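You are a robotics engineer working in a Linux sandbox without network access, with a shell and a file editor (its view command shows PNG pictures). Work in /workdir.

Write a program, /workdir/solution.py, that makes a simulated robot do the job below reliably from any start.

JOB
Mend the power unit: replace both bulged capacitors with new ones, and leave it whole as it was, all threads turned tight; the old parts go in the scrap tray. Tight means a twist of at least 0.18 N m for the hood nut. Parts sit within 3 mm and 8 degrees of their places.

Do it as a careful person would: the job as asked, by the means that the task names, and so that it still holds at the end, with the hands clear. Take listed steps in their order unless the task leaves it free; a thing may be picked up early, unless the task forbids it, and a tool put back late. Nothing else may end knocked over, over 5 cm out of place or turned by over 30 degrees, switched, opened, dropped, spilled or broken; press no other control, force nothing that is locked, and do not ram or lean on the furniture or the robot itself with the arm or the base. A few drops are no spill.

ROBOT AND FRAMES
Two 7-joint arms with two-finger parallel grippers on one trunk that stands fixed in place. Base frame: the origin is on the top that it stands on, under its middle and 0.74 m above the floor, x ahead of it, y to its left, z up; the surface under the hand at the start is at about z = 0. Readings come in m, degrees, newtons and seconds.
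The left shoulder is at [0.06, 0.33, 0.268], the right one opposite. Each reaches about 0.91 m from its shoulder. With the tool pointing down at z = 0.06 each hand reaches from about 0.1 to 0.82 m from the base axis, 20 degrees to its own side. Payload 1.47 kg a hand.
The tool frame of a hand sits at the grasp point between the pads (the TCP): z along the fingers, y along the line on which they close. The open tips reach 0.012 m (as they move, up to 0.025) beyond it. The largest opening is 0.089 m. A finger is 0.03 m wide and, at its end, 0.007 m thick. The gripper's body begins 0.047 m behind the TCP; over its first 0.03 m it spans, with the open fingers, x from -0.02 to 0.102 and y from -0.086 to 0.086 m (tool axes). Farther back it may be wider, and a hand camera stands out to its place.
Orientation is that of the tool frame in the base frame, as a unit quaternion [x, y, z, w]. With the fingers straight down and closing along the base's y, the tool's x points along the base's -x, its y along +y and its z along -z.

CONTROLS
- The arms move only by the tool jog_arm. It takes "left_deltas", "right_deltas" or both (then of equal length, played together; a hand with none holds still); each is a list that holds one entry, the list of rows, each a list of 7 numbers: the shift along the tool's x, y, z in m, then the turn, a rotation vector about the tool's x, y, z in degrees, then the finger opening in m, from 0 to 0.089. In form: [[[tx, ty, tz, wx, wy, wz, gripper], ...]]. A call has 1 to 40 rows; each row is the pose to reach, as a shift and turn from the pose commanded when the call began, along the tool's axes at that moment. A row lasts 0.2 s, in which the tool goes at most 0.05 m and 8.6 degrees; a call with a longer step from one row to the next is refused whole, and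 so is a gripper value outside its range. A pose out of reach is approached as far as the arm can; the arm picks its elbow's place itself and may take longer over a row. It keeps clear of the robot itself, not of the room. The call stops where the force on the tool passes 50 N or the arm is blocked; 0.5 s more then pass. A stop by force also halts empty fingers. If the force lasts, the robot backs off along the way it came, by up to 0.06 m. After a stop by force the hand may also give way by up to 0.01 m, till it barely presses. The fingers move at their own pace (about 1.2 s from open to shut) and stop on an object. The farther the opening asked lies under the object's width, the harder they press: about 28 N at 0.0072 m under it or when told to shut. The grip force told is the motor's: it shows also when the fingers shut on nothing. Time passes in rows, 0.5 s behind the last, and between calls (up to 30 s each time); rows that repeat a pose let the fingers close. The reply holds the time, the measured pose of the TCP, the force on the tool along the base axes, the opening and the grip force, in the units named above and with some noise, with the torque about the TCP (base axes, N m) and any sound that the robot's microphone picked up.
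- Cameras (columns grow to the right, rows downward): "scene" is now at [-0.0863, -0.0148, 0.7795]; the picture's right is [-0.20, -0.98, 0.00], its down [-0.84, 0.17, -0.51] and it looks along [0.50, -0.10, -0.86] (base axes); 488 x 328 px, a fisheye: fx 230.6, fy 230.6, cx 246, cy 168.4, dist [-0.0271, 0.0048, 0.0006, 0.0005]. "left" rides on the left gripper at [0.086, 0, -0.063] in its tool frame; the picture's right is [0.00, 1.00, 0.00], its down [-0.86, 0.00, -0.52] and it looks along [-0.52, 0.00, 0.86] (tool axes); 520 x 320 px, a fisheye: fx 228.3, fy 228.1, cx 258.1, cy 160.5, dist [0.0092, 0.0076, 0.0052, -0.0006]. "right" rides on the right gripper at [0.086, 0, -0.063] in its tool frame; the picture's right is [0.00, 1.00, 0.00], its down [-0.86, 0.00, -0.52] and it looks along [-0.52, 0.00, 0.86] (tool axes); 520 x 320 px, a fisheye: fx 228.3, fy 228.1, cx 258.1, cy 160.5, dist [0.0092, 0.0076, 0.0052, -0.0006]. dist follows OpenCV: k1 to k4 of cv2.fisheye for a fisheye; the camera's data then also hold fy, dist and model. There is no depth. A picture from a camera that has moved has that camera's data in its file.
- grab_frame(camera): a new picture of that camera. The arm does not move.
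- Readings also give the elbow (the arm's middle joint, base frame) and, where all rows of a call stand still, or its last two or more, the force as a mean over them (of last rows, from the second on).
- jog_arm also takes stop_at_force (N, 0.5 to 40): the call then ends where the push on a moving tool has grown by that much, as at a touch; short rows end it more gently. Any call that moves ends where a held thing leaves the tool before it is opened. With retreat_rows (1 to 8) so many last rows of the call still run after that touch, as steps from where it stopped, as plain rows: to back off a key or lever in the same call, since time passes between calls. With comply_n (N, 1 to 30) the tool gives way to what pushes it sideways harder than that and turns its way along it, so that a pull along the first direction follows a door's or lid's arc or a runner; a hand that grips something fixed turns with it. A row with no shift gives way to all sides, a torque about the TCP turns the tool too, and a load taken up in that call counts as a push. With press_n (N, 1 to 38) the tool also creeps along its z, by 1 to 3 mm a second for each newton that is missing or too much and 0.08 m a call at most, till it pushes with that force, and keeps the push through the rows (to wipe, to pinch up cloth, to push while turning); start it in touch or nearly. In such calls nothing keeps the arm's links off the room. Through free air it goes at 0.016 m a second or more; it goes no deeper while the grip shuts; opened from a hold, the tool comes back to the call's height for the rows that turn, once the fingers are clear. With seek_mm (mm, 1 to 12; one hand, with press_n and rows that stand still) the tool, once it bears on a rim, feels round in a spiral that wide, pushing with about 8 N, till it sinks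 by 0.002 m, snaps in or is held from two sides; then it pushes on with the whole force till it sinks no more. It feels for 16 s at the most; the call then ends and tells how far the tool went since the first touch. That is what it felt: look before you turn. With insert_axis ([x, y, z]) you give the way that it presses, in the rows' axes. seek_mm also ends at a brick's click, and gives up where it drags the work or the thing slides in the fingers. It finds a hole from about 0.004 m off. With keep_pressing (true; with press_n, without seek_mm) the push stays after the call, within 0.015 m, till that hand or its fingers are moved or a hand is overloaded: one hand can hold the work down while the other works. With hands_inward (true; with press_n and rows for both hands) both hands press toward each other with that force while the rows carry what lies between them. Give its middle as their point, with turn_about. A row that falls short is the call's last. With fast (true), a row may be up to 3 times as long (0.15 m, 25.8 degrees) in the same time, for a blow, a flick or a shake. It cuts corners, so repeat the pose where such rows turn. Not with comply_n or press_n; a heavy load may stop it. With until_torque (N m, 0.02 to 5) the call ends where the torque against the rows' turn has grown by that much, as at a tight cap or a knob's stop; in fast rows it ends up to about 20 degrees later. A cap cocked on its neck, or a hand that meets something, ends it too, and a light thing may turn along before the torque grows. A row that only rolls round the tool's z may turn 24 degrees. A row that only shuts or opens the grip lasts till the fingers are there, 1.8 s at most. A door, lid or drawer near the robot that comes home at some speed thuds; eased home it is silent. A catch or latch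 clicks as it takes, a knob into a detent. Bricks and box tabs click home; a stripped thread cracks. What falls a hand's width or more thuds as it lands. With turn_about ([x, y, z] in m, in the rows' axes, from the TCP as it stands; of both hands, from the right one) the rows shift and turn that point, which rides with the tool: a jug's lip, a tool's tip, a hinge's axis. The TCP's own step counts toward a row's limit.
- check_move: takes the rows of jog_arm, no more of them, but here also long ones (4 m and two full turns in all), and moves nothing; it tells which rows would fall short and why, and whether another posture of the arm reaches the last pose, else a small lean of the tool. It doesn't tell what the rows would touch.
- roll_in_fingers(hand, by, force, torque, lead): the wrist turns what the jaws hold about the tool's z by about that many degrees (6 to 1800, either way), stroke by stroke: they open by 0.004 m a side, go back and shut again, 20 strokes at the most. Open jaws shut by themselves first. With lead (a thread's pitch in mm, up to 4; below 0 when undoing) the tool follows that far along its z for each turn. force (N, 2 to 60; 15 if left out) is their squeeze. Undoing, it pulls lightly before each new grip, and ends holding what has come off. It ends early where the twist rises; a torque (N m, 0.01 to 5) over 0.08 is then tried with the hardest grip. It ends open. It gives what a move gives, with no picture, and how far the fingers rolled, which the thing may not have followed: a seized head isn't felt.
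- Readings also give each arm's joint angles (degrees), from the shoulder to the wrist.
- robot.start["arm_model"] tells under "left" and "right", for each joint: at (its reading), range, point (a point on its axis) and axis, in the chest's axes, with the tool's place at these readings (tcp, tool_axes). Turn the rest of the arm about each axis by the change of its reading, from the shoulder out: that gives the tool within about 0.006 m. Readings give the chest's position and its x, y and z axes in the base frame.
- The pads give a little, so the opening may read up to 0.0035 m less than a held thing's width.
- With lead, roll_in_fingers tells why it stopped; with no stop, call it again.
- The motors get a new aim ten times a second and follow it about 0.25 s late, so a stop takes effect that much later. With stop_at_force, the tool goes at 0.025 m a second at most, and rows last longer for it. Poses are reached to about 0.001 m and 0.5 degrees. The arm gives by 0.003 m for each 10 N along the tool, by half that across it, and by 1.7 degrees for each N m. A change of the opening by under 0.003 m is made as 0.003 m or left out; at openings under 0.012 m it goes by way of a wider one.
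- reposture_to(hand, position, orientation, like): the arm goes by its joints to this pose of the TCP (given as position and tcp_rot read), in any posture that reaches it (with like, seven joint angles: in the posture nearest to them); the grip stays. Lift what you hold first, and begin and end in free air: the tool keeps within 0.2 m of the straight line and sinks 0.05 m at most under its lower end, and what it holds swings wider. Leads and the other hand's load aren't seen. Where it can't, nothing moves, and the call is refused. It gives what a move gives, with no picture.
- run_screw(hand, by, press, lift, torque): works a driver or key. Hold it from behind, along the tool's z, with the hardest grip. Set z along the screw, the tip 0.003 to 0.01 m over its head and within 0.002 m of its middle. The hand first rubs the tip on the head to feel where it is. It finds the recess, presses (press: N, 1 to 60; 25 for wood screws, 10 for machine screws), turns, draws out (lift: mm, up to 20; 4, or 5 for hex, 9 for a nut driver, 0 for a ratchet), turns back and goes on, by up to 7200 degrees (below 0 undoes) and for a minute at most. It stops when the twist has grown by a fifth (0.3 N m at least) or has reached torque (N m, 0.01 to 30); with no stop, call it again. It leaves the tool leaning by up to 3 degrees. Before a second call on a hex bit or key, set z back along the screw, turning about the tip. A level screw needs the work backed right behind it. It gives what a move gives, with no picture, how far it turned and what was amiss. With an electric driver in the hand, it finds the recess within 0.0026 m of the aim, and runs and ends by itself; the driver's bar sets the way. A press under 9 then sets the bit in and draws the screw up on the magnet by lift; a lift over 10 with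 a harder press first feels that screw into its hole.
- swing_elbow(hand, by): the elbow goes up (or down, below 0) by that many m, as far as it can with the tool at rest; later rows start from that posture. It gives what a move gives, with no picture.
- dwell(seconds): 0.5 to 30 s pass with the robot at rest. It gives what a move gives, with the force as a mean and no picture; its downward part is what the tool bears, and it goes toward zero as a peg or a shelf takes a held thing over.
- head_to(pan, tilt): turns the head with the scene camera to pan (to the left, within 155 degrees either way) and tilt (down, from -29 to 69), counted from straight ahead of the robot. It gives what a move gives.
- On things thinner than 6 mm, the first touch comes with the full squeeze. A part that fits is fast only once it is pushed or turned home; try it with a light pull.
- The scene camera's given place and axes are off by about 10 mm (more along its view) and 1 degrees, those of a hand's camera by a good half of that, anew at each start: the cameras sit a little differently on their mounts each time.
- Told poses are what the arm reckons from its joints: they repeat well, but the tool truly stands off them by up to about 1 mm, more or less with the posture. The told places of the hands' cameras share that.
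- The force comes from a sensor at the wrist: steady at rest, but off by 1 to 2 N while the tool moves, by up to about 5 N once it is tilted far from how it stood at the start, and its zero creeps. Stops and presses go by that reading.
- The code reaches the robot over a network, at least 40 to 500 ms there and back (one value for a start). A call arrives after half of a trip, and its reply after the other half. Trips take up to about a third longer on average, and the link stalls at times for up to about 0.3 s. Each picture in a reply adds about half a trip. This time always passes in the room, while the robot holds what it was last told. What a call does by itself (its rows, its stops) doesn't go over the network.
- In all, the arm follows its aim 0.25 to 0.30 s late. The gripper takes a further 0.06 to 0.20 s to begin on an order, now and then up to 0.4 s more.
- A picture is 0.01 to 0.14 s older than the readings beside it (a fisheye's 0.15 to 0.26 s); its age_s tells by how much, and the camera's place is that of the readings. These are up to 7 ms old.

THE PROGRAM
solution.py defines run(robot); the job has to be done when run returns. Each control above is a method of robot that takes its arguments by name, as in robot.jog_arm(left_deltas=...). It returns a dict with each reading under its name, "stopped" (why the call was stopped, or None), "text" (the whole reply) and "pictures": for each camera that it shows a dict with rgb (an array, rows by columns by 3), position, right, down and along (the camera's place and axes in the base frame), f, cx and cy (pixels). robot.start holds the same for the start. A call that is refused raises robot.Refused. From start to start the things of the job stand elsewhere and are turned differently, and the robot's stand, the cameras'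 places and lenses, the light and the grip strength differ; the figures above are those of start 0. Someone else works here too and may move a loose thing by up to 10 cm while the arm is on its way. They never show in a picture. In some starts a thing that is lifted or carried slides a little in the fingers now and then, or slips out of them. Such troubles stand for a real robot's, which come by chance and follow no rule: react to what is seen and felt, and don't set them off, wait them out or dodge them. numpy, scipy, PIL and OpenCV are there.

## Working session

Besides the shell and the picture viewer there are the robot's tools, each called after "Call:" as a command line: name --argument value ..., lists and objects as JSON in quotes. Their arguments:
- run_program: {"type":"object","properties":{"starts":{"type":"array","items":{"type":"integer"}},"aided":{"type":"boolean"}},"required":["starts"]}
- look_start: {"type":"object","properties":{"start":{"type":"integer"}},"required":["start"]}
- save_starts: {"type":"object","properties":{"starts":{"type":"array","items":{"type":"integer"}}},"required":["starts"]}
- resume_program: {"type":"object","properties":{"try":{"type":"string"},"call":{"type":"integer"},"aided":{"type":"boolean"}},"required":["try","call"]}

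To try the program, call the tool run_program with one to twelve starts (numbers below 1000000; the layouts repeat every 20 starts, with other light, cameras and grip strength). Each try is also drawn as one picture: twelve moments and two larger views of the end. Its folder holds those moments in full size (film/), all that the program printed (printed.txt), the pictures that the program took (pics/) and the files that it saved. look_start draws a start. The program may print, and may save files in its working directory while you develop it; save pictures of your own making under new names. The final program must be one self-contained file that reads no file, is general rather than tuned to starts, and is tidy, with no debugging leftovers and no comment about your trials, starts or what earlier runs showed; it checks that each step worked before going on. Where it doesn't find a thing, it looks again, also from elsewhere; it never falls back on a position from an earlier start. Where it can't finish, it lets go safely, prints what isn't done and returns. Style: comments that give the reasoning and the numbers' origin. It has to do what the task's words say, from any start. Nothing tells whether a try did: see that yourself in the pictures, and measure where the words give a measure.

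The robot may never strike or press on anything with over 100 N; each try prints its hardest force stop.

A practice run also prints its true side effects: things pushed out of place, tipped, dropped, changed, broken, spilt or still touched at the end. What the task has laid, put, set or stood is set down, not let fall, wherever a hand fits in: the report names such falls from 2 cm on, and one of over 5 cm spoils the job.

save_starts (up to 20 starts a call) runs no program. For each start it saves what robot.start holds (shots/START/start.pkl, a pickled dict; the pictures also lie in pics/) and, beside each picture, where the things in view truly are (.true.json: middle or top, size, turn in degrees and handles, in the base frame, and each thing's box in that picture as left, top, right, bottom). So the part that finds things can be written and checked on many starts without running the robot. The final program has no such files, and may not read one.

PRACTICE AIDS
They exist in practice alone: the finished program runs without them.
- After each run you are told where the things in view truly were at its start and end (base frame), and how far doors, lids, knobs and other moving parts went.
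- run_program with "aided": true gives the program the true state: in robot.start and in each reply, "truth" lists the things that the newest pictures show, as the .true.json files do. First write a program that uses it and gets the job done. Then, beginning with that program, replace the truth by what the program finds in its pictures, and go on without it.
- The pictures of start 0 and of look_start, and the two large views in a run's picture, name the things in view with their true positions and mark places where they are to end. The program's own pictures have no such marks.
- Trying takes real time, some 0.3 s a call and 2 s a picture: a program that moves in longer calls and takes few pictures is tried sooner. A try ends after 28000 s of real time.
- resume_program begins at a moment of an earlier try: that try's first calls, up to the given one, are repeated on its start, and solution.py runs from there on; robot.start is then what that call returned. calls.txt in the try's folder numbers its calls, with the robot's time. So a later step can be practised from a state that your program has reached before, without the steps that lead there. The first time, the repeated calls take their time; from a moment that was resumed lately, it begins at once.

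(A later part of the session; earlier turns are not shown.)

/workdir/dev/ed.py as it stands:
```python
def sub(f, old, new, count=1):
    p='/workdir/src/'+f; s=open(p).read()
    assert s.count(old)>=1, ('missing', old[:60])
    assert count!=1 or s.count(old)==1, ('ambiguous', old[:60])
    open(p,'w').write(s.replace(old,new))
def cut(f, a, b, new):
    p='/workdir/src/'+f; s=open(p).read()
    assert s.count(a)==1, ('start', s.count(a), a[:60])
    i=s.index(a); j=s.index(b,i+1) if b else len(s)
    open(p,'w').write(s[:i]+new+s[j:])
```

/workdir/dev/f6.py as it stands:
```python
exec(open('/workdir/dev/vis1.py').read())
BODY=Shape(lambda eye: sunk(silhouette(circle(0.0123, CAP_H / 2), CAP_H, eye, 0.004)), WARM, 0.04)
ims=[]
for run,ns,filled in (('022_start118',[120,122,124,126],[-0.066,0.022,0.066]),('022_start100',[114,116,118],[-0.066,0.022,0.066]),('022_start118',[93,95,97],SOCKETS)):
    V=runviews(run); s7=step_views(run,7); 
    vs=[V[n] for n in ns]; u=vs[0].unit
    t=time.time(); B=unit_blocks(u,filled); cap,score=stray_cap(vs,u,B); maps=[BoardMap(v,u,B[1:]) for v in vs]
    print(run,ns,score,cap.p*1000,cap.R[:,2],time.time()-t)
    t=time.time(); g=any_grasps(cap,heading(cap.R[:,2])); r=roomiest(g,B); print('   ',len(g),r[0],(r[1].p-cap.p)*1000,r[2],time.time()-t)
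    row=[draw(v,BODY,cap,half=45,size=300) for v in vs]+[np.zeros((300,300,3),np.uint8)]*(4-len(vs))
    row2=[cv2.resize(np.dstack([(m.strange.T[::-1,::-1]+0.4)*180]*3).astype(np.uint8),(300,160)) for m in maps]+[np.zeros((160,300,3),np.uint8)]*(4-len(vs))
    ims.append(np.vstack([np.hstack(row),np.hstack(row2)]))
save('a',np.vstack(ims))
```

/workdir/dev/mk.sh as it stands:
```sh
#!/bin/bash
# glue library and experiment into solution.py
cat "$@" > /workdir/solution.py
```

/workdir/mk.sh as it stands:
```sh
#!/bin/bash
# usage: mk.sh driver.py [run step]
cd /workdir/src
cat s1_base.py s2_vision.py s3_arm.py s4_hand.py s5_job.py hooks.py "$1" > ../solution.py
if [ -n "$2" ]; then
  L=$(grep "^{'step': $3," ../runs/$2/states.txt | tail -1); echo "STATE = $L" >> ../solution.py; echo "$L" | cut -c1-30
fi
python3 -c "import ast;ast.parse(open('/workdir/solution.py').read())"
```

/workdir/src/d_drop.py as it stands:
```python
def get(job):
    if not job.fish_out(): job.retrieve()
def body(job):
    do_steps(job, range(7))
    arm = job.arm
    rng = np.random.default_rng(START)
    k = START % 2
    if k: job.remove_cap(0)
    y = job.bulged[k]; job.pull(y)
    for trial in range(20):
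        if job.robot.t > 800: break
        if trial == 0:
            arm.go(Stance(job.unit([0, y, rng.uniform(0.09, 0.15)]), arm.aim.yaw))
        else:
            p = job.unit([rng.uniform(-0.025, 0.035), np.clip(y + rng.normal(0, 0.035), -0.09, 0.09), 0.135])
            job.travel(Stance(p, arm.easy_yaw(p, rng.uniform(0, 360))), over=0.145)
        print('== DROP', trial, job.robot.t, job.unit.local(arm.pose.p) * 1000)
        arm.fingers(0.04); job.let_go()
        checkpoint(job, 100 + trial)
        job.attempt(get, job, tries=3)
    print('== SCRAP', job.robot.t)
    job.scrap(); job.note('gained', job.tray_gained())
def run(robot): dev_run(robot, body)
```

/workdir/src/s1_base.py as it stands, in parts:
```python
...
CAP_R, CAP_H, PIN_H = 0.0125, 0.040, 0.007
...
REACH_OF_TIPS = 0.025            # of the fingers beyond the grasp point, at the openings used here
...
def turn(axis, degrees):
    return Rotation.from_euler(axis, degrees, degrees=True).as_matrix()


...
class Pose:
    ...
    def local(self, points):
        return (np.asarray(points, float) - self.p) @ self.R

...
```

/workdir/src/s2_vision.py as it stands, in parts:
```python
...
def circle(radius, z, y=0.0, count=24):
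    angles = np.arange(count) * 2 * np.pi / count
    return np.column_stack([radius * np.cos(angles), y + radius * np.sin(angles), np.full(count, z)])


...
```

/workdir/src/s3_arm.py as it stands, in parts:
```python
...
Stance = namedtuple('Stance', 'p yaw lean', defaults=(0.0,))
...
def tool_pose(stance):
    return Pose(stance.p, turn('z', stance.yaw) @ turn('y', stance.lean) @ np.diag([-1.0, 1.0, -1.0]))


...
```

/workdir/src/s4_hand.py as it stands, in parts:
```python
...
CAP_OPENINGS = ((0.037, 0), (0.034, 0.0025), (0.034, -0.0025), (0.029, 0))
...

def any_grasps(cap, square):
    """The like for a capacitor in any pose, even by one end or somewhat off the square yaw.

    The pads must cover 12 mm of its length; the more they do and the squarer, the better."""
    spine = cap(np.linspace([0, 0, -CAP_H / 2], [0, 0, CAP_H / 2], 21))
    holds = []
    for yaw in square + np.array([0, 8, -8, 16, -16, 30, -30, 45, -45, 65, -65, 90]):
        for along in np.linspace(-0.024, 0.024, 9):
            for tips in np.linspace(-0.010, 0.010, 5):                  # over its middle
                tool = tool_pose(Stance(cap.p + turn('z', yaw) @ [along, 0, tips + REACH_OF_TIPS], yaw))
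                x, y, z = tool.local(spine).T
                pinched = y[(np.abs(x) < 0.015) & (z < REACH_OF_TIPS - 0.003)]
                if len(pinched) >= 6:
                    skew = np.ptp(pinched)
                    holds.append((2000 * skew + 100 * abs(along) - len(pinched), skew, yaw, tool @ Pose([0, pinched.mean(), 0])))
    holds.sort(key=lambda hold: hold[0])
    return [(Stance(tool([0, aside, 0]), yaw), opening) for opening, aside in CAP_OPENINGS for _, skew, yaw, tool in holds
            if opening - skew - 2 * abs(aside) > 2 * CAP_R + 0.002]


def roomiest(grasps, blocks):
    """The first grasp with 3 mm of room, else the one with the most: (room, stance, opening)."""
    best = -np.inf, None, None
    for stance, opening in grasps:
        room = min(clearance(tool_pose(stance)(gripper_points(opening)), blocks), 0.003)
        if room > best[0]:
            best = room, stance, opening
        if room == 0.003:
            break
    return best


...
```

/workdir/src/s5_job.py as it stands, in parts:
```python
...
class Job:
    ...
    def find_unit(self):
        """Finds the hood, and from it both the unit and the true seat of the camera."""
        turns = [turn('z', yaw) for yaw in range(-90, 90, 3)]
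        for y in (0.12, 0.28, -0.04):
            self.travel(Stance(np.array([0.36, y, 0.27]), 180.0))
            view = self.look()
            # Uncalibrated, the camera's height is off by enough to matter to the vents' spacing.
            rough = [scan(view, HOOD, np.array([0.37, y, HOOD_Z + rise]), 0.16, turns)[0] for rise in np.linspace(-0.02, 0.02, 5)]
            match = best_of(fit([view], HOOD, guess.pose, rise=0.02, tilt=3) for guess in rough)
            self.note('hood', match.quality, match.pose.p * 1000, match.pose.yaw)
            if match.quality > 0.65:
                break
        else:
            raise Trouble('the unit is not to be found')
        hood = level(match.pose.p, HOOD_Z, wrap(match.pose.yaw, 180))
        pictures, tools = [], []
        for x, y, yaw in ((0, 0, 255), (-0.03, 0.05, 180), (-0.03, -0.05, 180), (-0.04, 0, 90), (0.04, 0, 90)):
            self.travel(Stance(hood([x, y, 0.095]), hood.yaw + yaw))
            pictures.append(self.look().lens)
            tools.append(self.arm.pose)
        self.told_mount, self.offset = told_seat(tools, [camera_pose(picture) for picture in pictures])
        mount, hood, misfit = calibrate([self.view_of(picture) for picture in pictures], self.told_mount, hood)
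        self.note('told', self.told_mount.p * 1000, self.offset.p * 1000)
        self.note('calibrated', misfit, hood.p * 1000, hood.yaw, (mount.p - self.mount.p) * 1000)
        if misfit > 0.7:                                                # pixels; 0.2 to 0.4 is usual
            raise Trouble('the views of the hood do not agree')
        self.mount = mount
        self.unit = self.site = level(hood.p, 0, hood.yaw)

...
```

```bash
cd /workdir && grep -h "^\* hood" runs/02[02]*/log.txt | awk '{print $3}' | sort -n | tr '\n' ' '; cat > dev/e7.py <<'EOF'
import sys; sys.path.insert(0, '/workdir/dev')
from ed import sub, cut
cut('s4_hand.py', 'def any_grasps', 'def roomiest', '''def any_grasps(cap, square):
    """The like for a capacitor in any pose, even by one end or somewhat off the square yaw.

    The pads must cover 12 mm of its length; the more they do and the squarer, the better."""
    rings = cap(np.array([circle(CAP_R, z, count=16) for z in np.linspace(-CAP_H / 2, CAP_H / 2, 21)]))
    holds = []
    for yaw in square + np.array([0, 8, -8, 16, -16, 30, -30, 45, -45, 65, -65, 90]):
        for along in np.linspace(-0.024, 0.024, 9):
            for tips in np.linspace(-0.010, 0.010, 5):                  # over its middle
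                tool = tool_pose(Stance(cap.p + turn('z', yaw) @ [along, 0, tips + REACH_OF_TIPS], yaw))
                x, y, z = tool.local(rings).T
                pinched = np.count_nonzero((np.abs(x.mean(0)) < 0.015) & (z.mean(0) < REACH_OF_TIPS - 0.003))
                if pinched >= 6:
                    across = y[(np.abs(x) < 0.017) & (z < REACH_OF_TIPS)]
                    width, middle = np.ptp(across), tool([0, (across.max() + across.min()) / 2, 0])
                    holds.append((2000 * width + 100 * abs(along) - pinched, width, Stance(middle, yaw), tool.R[:, 1]))
    holds.sort(key=lambda hold: hold[0])
    return [(stance._replace(p=stance.p + aside * side), opening) for opening, aside in CAP_OPENINGS
            for _, width, stance, side in holds if width < min(opening - 2 * abs(aside) - 0.002, 2 * CAP_R + 0.006)]


''')
sub('s5_job.py', "            if match.quality > 0.65:\n                break", "            if match.quality > 0.75:                                    # vents one step out match by 0.65\n                break")
EOF
python3 dev/e7.py && python3 dev/f6.py && ./mk.sh d_drop.py
```

```text
0.44 0.44 0.64 0.65 0.65 0.76 0.88 0.88 0.93 0.95 0.96 0.96 0.96 0.96 0.96 0.97 0.97 0.97 0.97 0.97 0.97 0.98 0.98 0.98 0.98 0.98 0.98 0.98 0.98 0.98 022_start118 [120, 122, 124, 126] 421.22576904296875 [365.28  17.03  49.1 ] [ 0.48 -0.31  0.82] 0.5001420974731445
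    310 0.003 [17.79 -4.42 30.  ] 0.037 0.09087800979614258
022_start100 [114, 116, 118] 539.2496948242188 [425.36  73.89  43.78] [-0.   -0.92  0.4 ] 0.409696102142334
    136 -0.006613371212445807 [ -2.57 -17.99  25.  ] 0.034 0.1083838939666748
022_start118 [93, 95, 97] -0.0 [285.07 -63.89  38.5 ] [-0.47  0.81  0.34] 0.1663968563079834
    156 0.003 [ 0.  0. 15.] 0.037 0.032895803451538086
```

```bash
cd /workdir; ls; ls src runs | head -80; wc -l src/*.py solution.py; cat mk.sh; cat src/d_drop.py
```

```text
dev
mk.sh
pics
runs
shots
solution.py
src
src_bak1
src_bak2
src_bak3
src_bak4
start0
view
runs:
002_start1
003_start0
004_start0
005_start0
006_start0
007_start0
008_start0
009_start0
009_start11
009_start15
009_start18
010_start20
010_start21
010_start22
010_start23
010_start24
010_start26
010_start27
010_start28
010_start31
010_start36
010_start38
010_start39
011_start42
011_start43
011_start55
012_start42
012_start43
012_start55
013_start41
013_start44
013_start58
014_start58
015_start58
016_start41
016_start45
016_start49
016_start52
017_start41
018_start60
018_start61
018_start62
018_start63
018_start64
018_start65
018_start66
018_start67
018_start72
018_start75
018_start76
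018_start78
019_start80
019_start81
019_start82
019_start83
019_start84
019_start85
019_start86
019_start87
019_start88
019_start89
019_start90
019_start91
020_start100
020_start101
020_start102
020_start103
020_start104
020_start105
020_start106
020_start107
020_start108
020_start109
020_start110
020_start111
021_start102
021_start104
021_start107
022_start100
     1 src/d_all.py
    23 src/d_drop.py
     1 src/d_open.py
     9 src/d_spare.py
    28 src/d_t.py
    46 src/d_x.py
    79 src/hooks.py
    97 src/s1_base.py
   442 src/s2_vision.py
   180 src/s3_arm.py
   189 src/s4_hand.py
  1021 src/s5_job.py
    13 src/s6_run.py
  2031 solution.py
  4160 total
#!/bin/bash
# usage: mk.sh driver.py [run step]
cd /workdir/src
cat s1_base.py s2_vision.py s3_arm.py s4_hand.py s5_job.py hooks.py "$1" > ../solution.py
if [ -n "$2" ]; then
  L=$(grep "^{'step': $3," ../runs/$2/states.txt | tail -1); echo "STATE = $L" >> ../solution.py; echo "$L" | cut -c1-30
fi
python3 -c "import ast;ast.parse(open('/workdir/solution.py').read())"
def get(job):
    if not job.fish_out(): job.retrieve()
def body(job):
    do_steps(job, range(7))
    arm = job.arm
    rng = np.random.default_rng(START)
    k = START % 2
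    if k: job.remove_cap(0)
    y = job.bulged[k]; job.pull(y)
    for trial in range(20):
        if job.robot.t > 800: break
        if trial == 0:
            arm.go(Stance(job.unit([0, y, rng.uniform(0.09, 0.15)]), arm.aim.yaw))
        else:
            p = job.unit([rng.uniform(-0.025, 0.035), np.clip(y + rng.normal(0, 0.035), -0.09, 0.09), 0.135])
            job.travel(Stance(p, arm.easy_yaw(p, rng.uniform(0, 360))), over=0.145)
        print('== DROP', trial, job.robot.t, job.unit.local(arm.pose.p) * 1000)
        arm.fingers(0.04); job.let_go()
        checkpoint(job, 100 + trial)
        job.attempt(get, job, tries=3)
    print('== SCRAP', job.robot.t)
    job.scrap(); job.note('gained', job.tray_gained())
def run(robot): dev_run(robot, body)
```

```bash
cd /workdir; cat src/s5_job.py
```

```text
# ---------------------------------------------------------------------------- the job

# A part that is looked for.  height: of its top over what it lies on; step: between the yaws
# that a search tries.  If it comes off the unit, also seat: its top's pose there; above: of the
# grasp point over its top; width: between the shut fingers; opening: of the fingers as they come
# down round it; rest: where it waits, on the free left of the mat; room: half size needed there;
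# aside: of the grasp point towards the camera, so that the picture takes in the part's near end.
Part = namedtuple('Part', 'name shape height step seat above width opening rest room aside', defaults=[None] * 6 + [0.0])
NUTS = [Part(name, NUT, NUT_H, 180, Pose([0, stud, HOOD_Z + NUT_H]), 0.0145, 2 * NUT_R, 0.040, (x, 0.296), (0.022, 0.022))
        for name, stud, x in zip(('left nut', 'right nut'), STUDS, (-0.055, 0.045))]
HOOD_PART = Part('hood', HOOD, HOOD_H, 3, Pose([0, 0, HOOD_Z]), 0.028, 0.016, 0.040, (-0.005, 0.205), (0.066, 0.117))
BAR_PART = Part('clamp bar', BAR, BAR_H, 2, Pose([0, 0, BAR_Z]), 0.0187, 0.016, 0.032, (-0.005, 0.336), (0.016, 0.11), 0.018)
TRAY_PART = Part('tray', TRAY, TRAY_Z - MAT_Z, 5)
HOLDER_PART = Part('holder', HOLDER, HOLDER_Z - MAT_Z, 5)

TRAVEL_Z = 0.135                 # keeps the fingertips 13 mm over the handle, the highest thing
THREAD = 0.006                   # length over which a nut engages
SEATED = 0.0025                  # a load this near its seat's height is home
STROKE = 270.0                   # of the wrist, when it turns a nut
TIGHT = 0.24                     # N m read at the wrist: the 0.18 asked for, and thrice the reading's noise
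LEANING_YAWS = (150, 135, 120, 105)          # leaning far, the hand must point away from the trunk
CAP_ABOVE = 0.022                # grasp point over a standing capacitor's middle
LYING_TURNS = [lying(towards, roll) for towards in range(0, 180, 10) for roll in (0, 25, -25, 55, -55, 90, -90, 180)]
STANDING_TURNS = [turn('z', yaw) for yaw in range(0, 360, 15)]


def stands(cap):
    return abs(cap.R[2, 2]) > 0.7


class Job:
    def __init__(self, robot):
        self.robot, self.arm = robot, Arm(robot, 'left')
        self.told_mount = self.arm.pose.inverse() @ camera_pose(robot.start['pictures']['left'])
        self.mount, self.offset = self.told_mount, Pose()
        self.unit = None         # level pose at table height; y runs along the row of sockets
        self.site = None         # where the unit first stood; the mat and the leaflet go by this
        self.hood_seat = HOOD_PART.seat                                 # in the unit's frame
        self.filled, self.bulged = set(SOCKETS), []
        self.tray = self.holder = None
        self.scrapped = 0.0      # share of the tray's floor that was covered at the last count
        self.loose = {}          # last known pose of each part that is off its seat, by name
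        self.load = self.held = None                                    # name, and pose in the tool's frame
        self.haven = None        # (point, yaw) where the load can be put back

    # ------------------------------------------------------------------------ looking

    def view_of(self, picture):
        tool = self.offset.inverse() @ camera_pose(picture) @ self.told_mount.inverse()
        return View(picture, tool, self.mount, self.arm.width)

    def look(self):
        return self.view_of(self.robot.grab_frame(camera='left')['pictures']['left'])

    def travel(self, goal, opening=None, over=TRAVEL_Z, exact=False):
        """Up, across at a safe height, and down to the goal."""
        here, route = self.arm.aim, []
        if here.p[2] < over - 0.002:
            route.append(here._replace(p=at_height(here.p, over)))
        across = [at_height(end.p, max(over, end.p[2])) for end in (here, goal)]
        if self.site and apart(*across) > 0.12:
            # The leaflet stands 0.14 m behind the unit's middle: stay in front of it.
            for end, stance in zip(across, (here, goal)):
                if self.site.local(end)[0] > 0.07:
                    route.append(stance._replace(p=self.site([0.05, *self.site.local(end)[1:]])))
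        route.append(goal._replace(p=across[1]))
        if goal.p[2] > over - 0.012:
            self.arm.go(*route, goal, opening=opening, exact=exact)
        else:
            self.arm.go(*route, opening=opening)
            self.arm.descend(goal, exact)

    def look_at(self, point, yaw=None, z=TRAVEL_Z, size=0.0):
        """A picture with the point nearly under the camera, clear of the fingers and their shade.

        The picture ends just behind the camera, so a thing of some size is put further forward."""
        yaw = self.side_yaw(point) if yaw is None else yaw
        height = z + 0.063 - point[2]
        ahead = turn('z', yaw) @ [0.086 - max(0.22 * height, size - 0.2 * height), 0, 0]
        self.travel(Stance(self.within_reach(at_height(point, z) + ahead), yaw))
        return self.look()

    def side_yaw(self, point):
        """Camera towards the robot's right, as for all work in the unit, or as near that as it goes."""
        return self.arm.easy_yaw(point, self.site.yaw + 90, spread=120)

    def within_reach(self, point):
        """The nearest place where the left hand can point straight down, short of the leaflet."""
        x, y, z = self.site.local(point)
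        if x > 0.08 and abs(y) < 0.33:
            point = self.site([0.08, y, z])
        out = (point - self.arm.shoulder) * [1, 1, 0]
        return point + out * (np.clip(np.linalg.norm(out), 0.23, 0.68) / np.linalg.norm(out) - 1)

    def places_round(self, near):
        """Where to look for a thing that is not just where it was expected, the nearest first."""
        grid = [self.site([x, y, near[2]]) for x in (-0.02, -0.16) for y in np.arange(-0.45, 0.46, 0.15)]
        places = [near + self.site.R @ [0, y, 0] for y in (0, -0.1, 0.1)] + sorted(grid, key=lambda p: apart(p, near))
        return [place for place in places if apart(self.within_reach(place), place) < 0.1]

    def over_unit(self, point, margin=0.006):
        return np.all(np.abs(self.unit.local(point)[:2]) < np.add([0.069, 0.122], margin))

    def floors(self, point, margin):
        """Heights that a thing within margin of the point can rest on."""
        x, y, _ = self.site.local(point)
        heights = [MAT_Z] + [0.0] * int(x < -0.19 + margin or abs(y) > 0.36 - margin)
        if self.over_unit(point, margin):
            heights += [BOARD_Z, BOARD_Z + CAP_H] if HOOD_PART.name in self.loose else [HOOD_Z]
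        return heights

    def at_rest(self, part, pose):
        """Where a part that was let go ends up.  Beside the unit it lies flat, or a nut on its rim.

        The hand's height is not to be trusted for that: the part may have slid in the fingers."""
        if self.over_unit(pose.p):
            return pose
        floor = min(self.floors(pose.p, 0), key=lambda z: abs(z + part.height - pose.p[2]))
        return Pose(at_height(pose.p, floor + part.height), turn('z', pose.yaw) if stands(pose) else lying(heading(pose.R[:, 2])))

    def known_pose(self, part):
        return self.loose.get(part.name) or self.unit @ part.seat

    def locate(self, part, expected):
        """Finds a part where it is expected, else round there; returns its pose and a close view."""
        twins = [self.known_pose(nut) for nut in NUTS if part.shape is NUT and nut is not part]

        def wanted(match, quality):
            return match.quality > quality and all(apart(match.pose.p, twin.p) > 0.02 for twin in twins)

        def confirm(guess):
            view = self.look_at(guess.p, z=max(TRAVEL_Z, guess.p[2] + 0.09), size=part.shape.size)
            match = refine(view, part.shape, guess)
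            if match.quality < 0.85:                                    # it may lie askew on something
                match = preferring(match, fit([view], part.shape, match.pose, rise=0.01, tilt=8))
            self.note('locate', part.name, match.quality, match.pose.p * 1000, match.pose.yaw)
            if wanted(match, 0.7 if stands(guess) else 0.62):
                return match.pose @ Pose(R=turn('z', 180 * round(wrap(expected.yaw - match.pose.yaw) / 180))), view

        found = confirm(self.at_rest(part, expected))
        turns = [turn('z', yaw) for yaw in range(0, 180, part.step)]
        turns += [lying(towards) for towards in range(0, 360, 15) if part.shape is NUT]
        for place in [] if found else self.places_round(expected.p):
            view = self.look_at(place, z=0.18, size=0.08)
            guesses = [fit([view], part.shape, match.pose, tilt=0 if stands(match.pose) else 5) for floor in self.floors(place, 0.15)
                       for match in scan(view, part.shape, at_height(place, floor + part.height), 0.15, turns)[:3]]
            for match in sorted((match for match in guesses if wanted(match, 0.5)), key=lambda match: -match.quality)[:2]:
                found = found or confirm(match.pose)
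            if found:
                break
        if not found:
            raise Trouble(f'the {part.name} is not to be found')
        return found

    def locate_tray(self):
        """The first guess, here and for the holder, is its usual place on the mat."""
        pose, view = self.locate(TRAY_PART, self.tray or self.site @ Pose([0, -0.28, TRAY_Z]))
        self.tray = level(pose.p, pose.p[2], pose.yaw)
        return view

    def locate_holder(self):
        pose, view = self.locate(HOLDER_PART, self.holder or self.site @ Pose([-0.08, -0.225, HOLDER_Z]))
        self.holder = level(pose.p, min(self.floors(pose.p, 0.02), key=lambda z: abs(z + HOLDER_PART.height - pose.p[2]))
                            + HOLDER_PART.height, pose.yaw)
        return view

    def blocks(self):
        blocks = unit_blocks(self.unit, self.filled) + (tray_blocks(self.tray) if self.tray else [])
        blocks += [] if HOOD_PART.name in self.loose else hood_blocks(self.unit @ self.hood_seat)
        return blocks + ([Block(self.holder, 0.018, 0.053)] if self.holder else [])

    def note(self, *words):
        pass

    # ------------------------------------------------------------------------ the unit

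    def find_unit(self):
        """Finds the hood, and from it both the unit and the true seat of the camera."""
        turns = [turn('z', yaw) for yaw in range(-90, 90, 3)]
        for y in (0.12, 0.28, -0.04):
            self.travel(Stance(np.array([0.36, y, 0.27]), 180.0))
            view = self.look()
            # Uncalibrated, the camera's height is off by enough to matter to the vents' spacing.
            rough = [scan(view, HOOD, np.array([0.37, y, HOOD_Z + rise]), 0.16, turns)[0] for rise in np.linspace(-0.02, 0.02, 5)]
            match = best_of(fit([view], HOOD, guess.pose, rise=0.02, tilt=3) for guess in rough)
            self.note('hood', match.quality, match.pose.p * 1000, match.pose.yaw)
            if match.quality > 0.75:                                    # vents one step out match by 0.65
                break
        else:
            raise Trouble('the unit is not to be found')
        hood = level(match.pose.p, HOOD_Z, wrap(match.pose.yaw, 180))
        pictures, tools = [], []
        for x, y, yaw in ((0, 0, 255), (-0.03, 0.05, 180), (-0.03, -0.05, 180), (-0.04, 0, 90), (0.04, 0, 90)):
            self.travel(Stance(hood([x, y, 0.095]), hood.yaw + yaw))
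            pictures.append(self.look().lens)
            tools.append(self.arm.pose)
        self.told_mount, self.offset = told_seat(tools, [camera_pose(picture) for picture in pictures])
        mount, hood, misfit = calibrate([self.view_of(picture) for picture in pictures], self.told_mount, hood)
        self.note('told', self.told_mount.p * 1000, self.offset.p * 1000)
        self.note('calibrated', misfit, hood.p * 1000, hood.yaw, (mount.p - self.mount.p) * 1000)
        if misfit > 0.7:                                                # pixels; 0.2 to 0.4 is usual
            raise Trouble('the views of the hood do not agree')
        self.mount = mount
        self.unit = self.site = level(hood.p, 0, hood.yaw)

    def unit_face(self):
        """What shows of the unit just now, and where that is in the unit's frame."""
        return (BASE, Pose([0, 0, BASE_Z])) if HOOD_PART.name in self.loose else (HOOD, self.hood_seat)

    def sight_unit(self):
        """Measures the unit anew, wherever within 0.12 m it now stands."""
        shape, seat = self.unit_face()
        for rise in (0.13, 0.17, 0.13):
            face = self.unit @ seat
            view = self.look_at(face.p, 90 + self.unit.yaw, face.p[2] + rise, shape.size)
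            match = refine(view, shape, face)
            self.note('sight', match.quality, (match.pose.p - face.p) * 1000, match.pose.yaw - face.yaw)
            if match.quality < 0.6:
                turns = [face.R @ turn('z', yaw) for yaw in range(-45, 46, 3)]
                match = best_of(fit([view], shape, guess.pose) for guess in search(view, shape, face.p, 0.12, turns))
            if match.quality > 0.45:
                self.unit = match.pose @ seat.inverse()
                if match.quality > 0.55 and apart(match.pose.p, face.p) < 0.015:
                    return
        raise Trouble('the unit is not where it was')

    def check_unit(self, view):
        """Makes sure from a close view that the unit has not been moved, and follows a small shift."""
        shape, seat = self.unit_face()
        face = self.unit @ seat
        match = fit([view], shape, face, spin=2)
        shift = apart(match.pose.p, face.p)
        self.note('unit', match.quality, (match.pose.p - face.p) * 1000, match.pose.yaw - face.yaw)
        if match.quality < 0.25 or shift > 0.0025:
            raise Moved('the unit has moved')
        if match.quality > 0.5 and shift > 0.001:                       # less is within the view's error
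            self.unit = match.pose @ seat.inverse()

    # ------------------------------------------------------------------------ taking and laying down

    def grip(self, name, pose, stance, width):
        """Down from above with open fingers, and shut; the width tells whether the part is there."""
        arm = self.arm
        if arm.feel(stance, 7) and arm.pose.p[2] > stance.p[2] + 0.004:
            raise Trouble('the fingers met something on the way down')
        arm.fingers(0)
        if not -0.004 < arm.width - width < 0.003:
            raise Trouble(f'the fingers closed on {arm.width:.3f} m instead of {width:.3f} m')
        arm.holding, self.load, self.haven = width, name, None
        self.held = arm.pose.inverse() @ pose
        self.held.p[1] = 0                                              # the closing fingers centre it

    def recheck(self, shape, view):
        """Finds the load in a picture: it may have slid or swung between the fingers.

        One view hardly tells a level shift from a slide down the fingers.  The grip is sure to
< truncated lines 257-732 >
...aw - towards, 180)) > 1 or room < 0.002 or not arm.reaches(above, raised(stance, 0.05), stance):
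            return False
        self.travel(above, opening)
        arm.go(raised(stance, 0.05))
        match = fit([self.look()], CAP, cap, tilt=1)
        self.note('pregrasp', match.quality, (match.pose.p - cap.p) * 1000)
        if match.quality < 0.35 or apart(match.pose.p, cap.p) > 0.003:
            raise Trouble('the capacitor is no longer where it was seen')
        arm.go(raised(stance, 0.03), exact=True)
        self.grip('capacitor', cap, stance, 2 * CAP_R)
        arm.go(raised(stance, 0.05), above)
        return True

    def drag_clear(self, cap, blocks):
        """Slides a hemmed-in capacitor to where the fingers fit, their tips riding on its back."""
        arm = self.arm
        yaw = arm.easy_yaw(cap.p, heading(cap.R[:, 2]), 180)
        rides = [(Stance(cap.p + turn('z', yaw) @ [along, aside, 0.011 + REACH_OF_TIPS], yaw), 0.012)
                 for aside in (0, 0.003, -0.003) for along in (0, 0.008, -0.008, 0.016, -0.016)]
        stance = roomiest(rides, blocks)[1]
        outline = cap_block(cap)
        body = at_height(outline.top.p, cap.p[2]) + chop(rectangle(outline.half_x, outline.half_y, 0), 0.004)[:, 0] @ outline.top.R.T
        hand = tool_pose(stance)(gripper_points(0.012))

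        def squeeze(points, shift):
            way = min(clearance(points + shift * share, blocks) for share in (0.2, 0.4, 0.6, 0.8, 1))
            return max(min(clearance(points, blocks), 0.002) - way, 0)

        def merit(shift):
            room = roomiest(side_grasps(Pose(cap.p + shift, cap.R), yaw, 0, [0]), blocks)[0]
            spare = min(clearance(body + shift, blocks), 0.018)
            return room + spare / 5 - 3 * (squeeze(body, shift) + squeeze(hand, shift)) - np.linalg.norm(shift) / 100

        shifts = [outline.top.R @ turn('z', angle) @ [length, 0, 0] for length in (0.015, 0.03, 0.045, 0.06) for angle in range(0, 360, 30)]
        shift = max((shift for shift in shifts if not self.over_unit(cap.p) or self.over_unit(cap.p + shift, -0.01)), key=merit)
        self.note('drag', shift * 1000, (stance.p - cap.p) * 1000)
        self.travel(stance._replace(p=at_height(stance.p, outline.top.p[2] + 0.010 + REACH_OF_TIPS)), 0.012, exact=True)
        if arm.feel(raised(stance, -0.004), 3, stride=0.002):
            arm.play(arm.line(arm.aim, arm.aim._replace(p=arm.aim.p + shift), 0.012, 0.003), press_n=5)
            arm.aim = arm.aim._replace(p=arm.pose.p)
        arm.go(raised(arm.aim, 0.04))
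        self.loose['capacitor'] = Pose(cap.p + shift, cap.R)

    def cap_in_unit(self):
        """The pose of a capacitor that has fallen on the circuit board, or None.

        It may lean in any way among the other parts, so it is looked at from four sides."""
        views, near = [], self.loose['capacitor'].p
        for _ in range(2):
            point = self.unit(np.clip(self.unit.local(near), [-0.03, -0.08, TRAVEL_Z], [0.03, 0.08, TRAVEL_Z]))
            for yaw in self.arm.middle_yaw(point) + np.array([-135, -45, 45, 135]):
                self.travel(Stance(point, yaw), 0.089)
                views.append(self.look())
            cap, hidden = stray_cap(views, self.unit, unit_blocks(self.unit, self.filled))
            self.note('stray', hidden, self.unit.local(cap.p) * 1000, cap.R[:, 2])
            if hidden < 100:
                return None
            if apart(cap.p, near) < 0.045:
                break
            near = cap.p
        self.loose['capacitor'] = cap
        return cap

    def fish_out(self):
        """Lifts a fallen capacitor out of the unit; returns whether there was one."""
        arm = self.arm
        for _ in range(5):
            cap = 'capacitor' in self.loose and self.over_unit(self.loose['capacitor'].p, 0.05) and self.cap_in_unit()
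            if not cap:
                return False
            room, stance, opening = roomiest(any_grasps(cap, heading(cap.R[:, 2])), self.blocks())
            self.note('fish', room, stance and (stance.p - cap.p) * 1000, stance and stance.yaw, opening)
            if room > 0.0005:
                stance = stance._replace(yaw=arm.easy_yaw(stance.p, stance.yaw, 180))
                self.travel(stance._replace(p=at_height(stance.p, cap_block(cap).top.p[2] + 0.010 + REACH_OF_TIPS)), opening, exact=True)
                self.grip('capacitor', cap, stance, 2 * CAP_R)
                if arm.lift(0.155):
                    raise Trouble('the fallen capacitor is caught')
                return True
            self.drag_clear(cap, self.blocks())
        raise Trouble('the fallen capacitor cannot be gripped')

    # ------------------------------------------------------------------------ old capacitors

    def socket(self, y):
        """A seated capacitor's pose in the unit's frame; every stripe faces the same end."""
        return level([0, y], BOARD_Z + CAP_H / 2, -90)

    def tell_bulged(self):
        self.sight_unit()
        views = [self.look_at(self.unit([0, y, BOARD_Z + CAP_H]), self.unit.yaw + 180, 0.15) for y in (0.044, -0.044)]
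        stains = {y: stained(views, self.unit @ self.socket(y)) for y in SOCKETS}
        self.note('stains', stains)
        ranked = sorted(SOCKETS, key=stains.get, reverse=True)
        if stains[ranked[1]] < 2 * stains[ranked[2]] + 0.05:
            raise Trouble('it is not clear which capacitors are bulged')
        self.bulged = sorted(ranked[:2])
        self.scrapped = self.tray_share(self.locate_tray())

    def tray_floor(self, x=0.0, y=0.0):
        return self.tray @ Pose([x, y, TRAY_FLOOR_Z - TRAY_Z])

    def tray_share(self, view):
        share = covered(view, self.tray_floor(), 0.04, 0.056)
        self.note('tray share', share)
        return share

    def tray_gained(self):
        """Whether one more capacitor lies in the tray; each hides a tenth of its floor or more."""
        share = self.tray_share(self.locate_tray())
        if share < self.scrapped + 0.04:
            return False
        self.scrapped = share
        self.loose.pop('capacitor', None)
        return True

    def pull(self, y, bulged=True):
        """Draws a capacitor straight out of its socket, which takes about 9 N."""
        arm = self.arm
        self.travel(Stance(self.unit([0, y, 0.108]), self.unit.yaw + 90), 0.035)
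        view = self.look()
        self.check_unit(view)
        cap = self.unit @ self.socket(y)
        self.note('old', fit([view], CAP, cap).quality, stained([view], cap))
        if bulged and stained([view], cap) < 0.2:
            if 'capacitor' in self.loose:                               # it came out before it slipped
                self.filled.discard(y)
            raise Moved('the bulged capacitor is not where it was')
        stance = Stance(cap.p + [0, 0, CAP_ABOVE], cap.yaw + 180)
        arm.descend(raised(stance, 0.03), exact=True)
        self.grip('capacitor', cap, stance, 2 * CAP_R)
        if arm.feel(raised(stance, 0.02), 25, stride=0.003):
            raise Trouble('the capacitor does not come out')
        self.filled.discard(y)

    def retrieve(self):
        """Picks up an old capacitor that has fallen beside the unit."""
        for _ in range(4):
            cap, blocks = self.find_loose(bulged=True)
            if stands(cap):
                return self.take_standing(cap)
            if self.take_lying(cap, blocks, leaning=False):
                return cap
            self.drag_clear(cap, blocks)
        raise Trouble('the fallen capacitor cannot be gripped')

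    def scrap(self):
        """Sets the held capacitor down on the barer half of the tray's floor."""
        arm = self.arm
        self.travel(Stance(at_height(self.tray.p, 0.155), self.side_yaw(self.tray.p)), over=0.155)
        view = self.locate_tray()
        spot = min((self.tray_floor(y=y) for y in (0.029, -0.029)), key=lambda spot: covered(view, spot, 0.035, 0.02))
        cap = arm.pose @ self.held
        upright = cap.R[2, 2] > 0.94
        yaw = arm.easy_yaw(spot.p, spot.yaw + 90 * upright, 180)
        point = spot.p + [0, 0, resting_height(cap)]
        if upright:
            # It cannot stand on its pins and tips over to its left, so it is given room there.
            point -= 0.02 * (tool_pose(Stance(point, yaw)) @ self.held).R[:, 1]
        stance = stance_for(self.held, point, yaw, 0.0)
        self.travel(raised(stance, 0.02))
        self.note('scrap', self.lower(stance, 0.008))
        self.loose['capacitor'] = self.release(0.036)

    def remove_cap(self, index):
        y = self.bulged[index]
        if y in self.filled:
            self.pull(y)
        elif self.tray_gained():
            return
        elif not self.fish_out():
            self.retrieve()
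        self.scrap()
        if not self.tray_gained():
            raise Trouble('the old capacitor is not in the tray')

    # ------------------------------------------------------------------------ new capacitors

    def stand_in_holder(self, blocks):
        """Stands the held capacitor in a free hole of the holder; returns its pose there."""
        arm = self.arm
        view = self.locate_holder()
        holes = [self.holder @ Pose([0, y, 0]) for y in HOLES]
        self.note('holes', [fit([view], HOLE, hole).quality for hole in holes])
        holes = sorted((hole.p + [0, 0, CAP_H / 2] for hole in holes if fit([view], HOLE, hole).quality > 0.6),
                       key=lambda hole: -apart(hole, self.unit.p))
        upright = stance_for(self.held, np.zeros(3), 0).lean < 30
        yaws = [self.unit.yaw - 90 - yaw_in_hand(self.held)] if upright else LEANING_YAWS
        cap = self.lean_down([stance_for(self.held, hole, arm.easy_yaw(hole, yaw)) for hole in holes for yaw in yaws], blocks, 0.036)
        self.loose['capacitor'] = level(cap.p, holes[0][2], cap.yaw)
        return self.loose['capacitor']

    def lay_aside(self):
        """Lays the held capacitor down where it can be taken with a leaning hand."""
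        arm = self.arm
        spot = self.free_spot(self.site @ level([-0.135, -0.08], MAT_Z, 0), 0.035, 0.04)
        cap = tool_pose(Stance(np.zeros(3), 0.0)) @ self.held
        yaw = arm.easy_yaw(spot.p, self.site.yaw - 90 - heading(cap.R[:, 2]))
        stance = stance_for(self.held, spot.p + [0, 0, resting_height(cap)], yaw, 0.0)
        self.travel(raised(stance, 0.014))
        self.note('aside', self.lower(stance, MAT_Z + 0.004))
        self.loose['capacitor'] = self.release(0.036)

    def standing_spare(self):
        """Finds a spare and, if it lies, stands it in the holder."""
        for _ in range(6):
            cap, blocks = self.find_loose(bulged=False)
            if stands(cap):
                return cap, blocks
            if self.take_lying(cap, blocks, leaning=True):
                return self.stand_in_holder(blocks), blocks
            if self.take_lying(cap, blocks, leaning=False):
                self.lay_aside()
            else:
                self.drag_clear(cap, blocks)
        raise Trouble('no spare capacitor could be stood up')

    def take_spare(self):
        """Ends with a new capacitor held from above, its stripe towards the camera."""
        cap, blocks = self.standing_spare()
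        for _ in range(3):
            cap = self.take_standing(cap)
            if self.in_holder(cap) and abs(wrap(yaw_in_hand(self.held) - 180)) < 10:
                self.haven = cap.p, self.arm.aim.yaw
                return
            cap = self.stand_in_holder(blocks)
        raise Trouble('the spare capacitor cannot be gripped square')

    def install_cap(self, index):
        y = self.bulged[index]
        seat = self.socket(y)
        self.sight_unit()
        if y in self.filled:                                            # an earlier try left it there askew
            self.pull(y, bulged=False)
            self.stand_in_holder(self.blocks())
        elif self.fish_out():
            self.lay_aside()
        self.take_spare()
        self.recheck(HELD_CAP, self.look())
        self.travel(raised(self.seat_stance(HELD_CAP, seat), 0.06), over=0.155)
        self.arm.descend(raised(self.seat_stance(HELD_CAP, seat), PIN_H + 0.006))
        self.mate(HELD_CAP, seat, PIN_H, 18)                            # the pins slide from 10 N on
        self.release(0.035, 0.04)
        self.filled.add(y)
        self.loose.pop('capacitor', None)
        match = fit([self.look()], CAP, self.unit @ seat, rise=0.004, tilt=3)
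        self.note('new', match.quality, (self.unit.local(match.pose.p) - seat.p) * 1000, match.pose.yaw - self.unit.yaw, match.pose.R[:2, 2] * 57.3)
        if match.quality < 0.35 or np.linalg.norm(self.unit.local(match.pose.p) - seat.p) > 0.004:
            raise Trouble('the new capacitor does not sit right')

    # ------------------------------------------------------------------------ all of it

    def park_right_arm(self):
        """Out to its own side, turning with the shoulder so that the wrist stays as it is."""
        arm = Arm(self.robot, 'right')
        up = Stance(np.array([0.3, arm.aim.p[1], 0.36]), arm.aim.yaw)
        arm.go(arm.aim._replace(p=at_height(arm.aim.p, 0.36)), up, Stance(np.array([0.2, -0.6, 0.36]), arm.aim.yaw - 90))

    def withdraw(self):
        """High over the front of the unit."""
        self.travel(Stance(self.site([-0.02, -0.05, 0.22]), self.site.yaw + 90))

    def attempt(self, step, *arguments, tries=5):
        """Runs a step, which must be able to start from whatever an earlier try left behind."""
        moved = False
        for left in reversed(range(tries)):
            try:
                if self.site and abs(self.arm.joints[2]) > 30:          # straight moves let the elbow wander
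                    self.withdraw()
                    self.arm.straighten()
                if moved:
                    self.sight_unit()
                return step(*arguments)
            except (Trouble, self.robot.Refused) as trouble:
                print(f'{step.__name__.replace("_", " ")}: {trouble}')
                moved = isinstance(trouble, Moved)
                self.let_go()
                if not left:
                    raise

    def steps(self):
        """(what, how, with what), in the leaflet's order."""
        return [('clear the right arm away', self.park_right_arm), ('find the unit', self.find_unit),
                *[(f'take the {part.name} off', self.take_off, part) for part in (*NUTS, HOOD_PART, BAR_PART)],
                ('tell the bulged capacitors', self.tell_bulged),
                *[(f'scrap bulged capacitor {k + 1}', self.remove_cap, k) for k in range(2)],
                *[(f'fit new capacitor {k + 1}', self.install_cap, k) for k in range(2)],
                *[(f'put the {part.name} back', self.put_back, part) for part in (BAR_PART, HOOD_PART, *NUTS)],
                *[(f'tighten the {nut.name}', self.tighten, nut) for nut in NUTS],
                ('withdraw the hand', self.withdraw)]
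```

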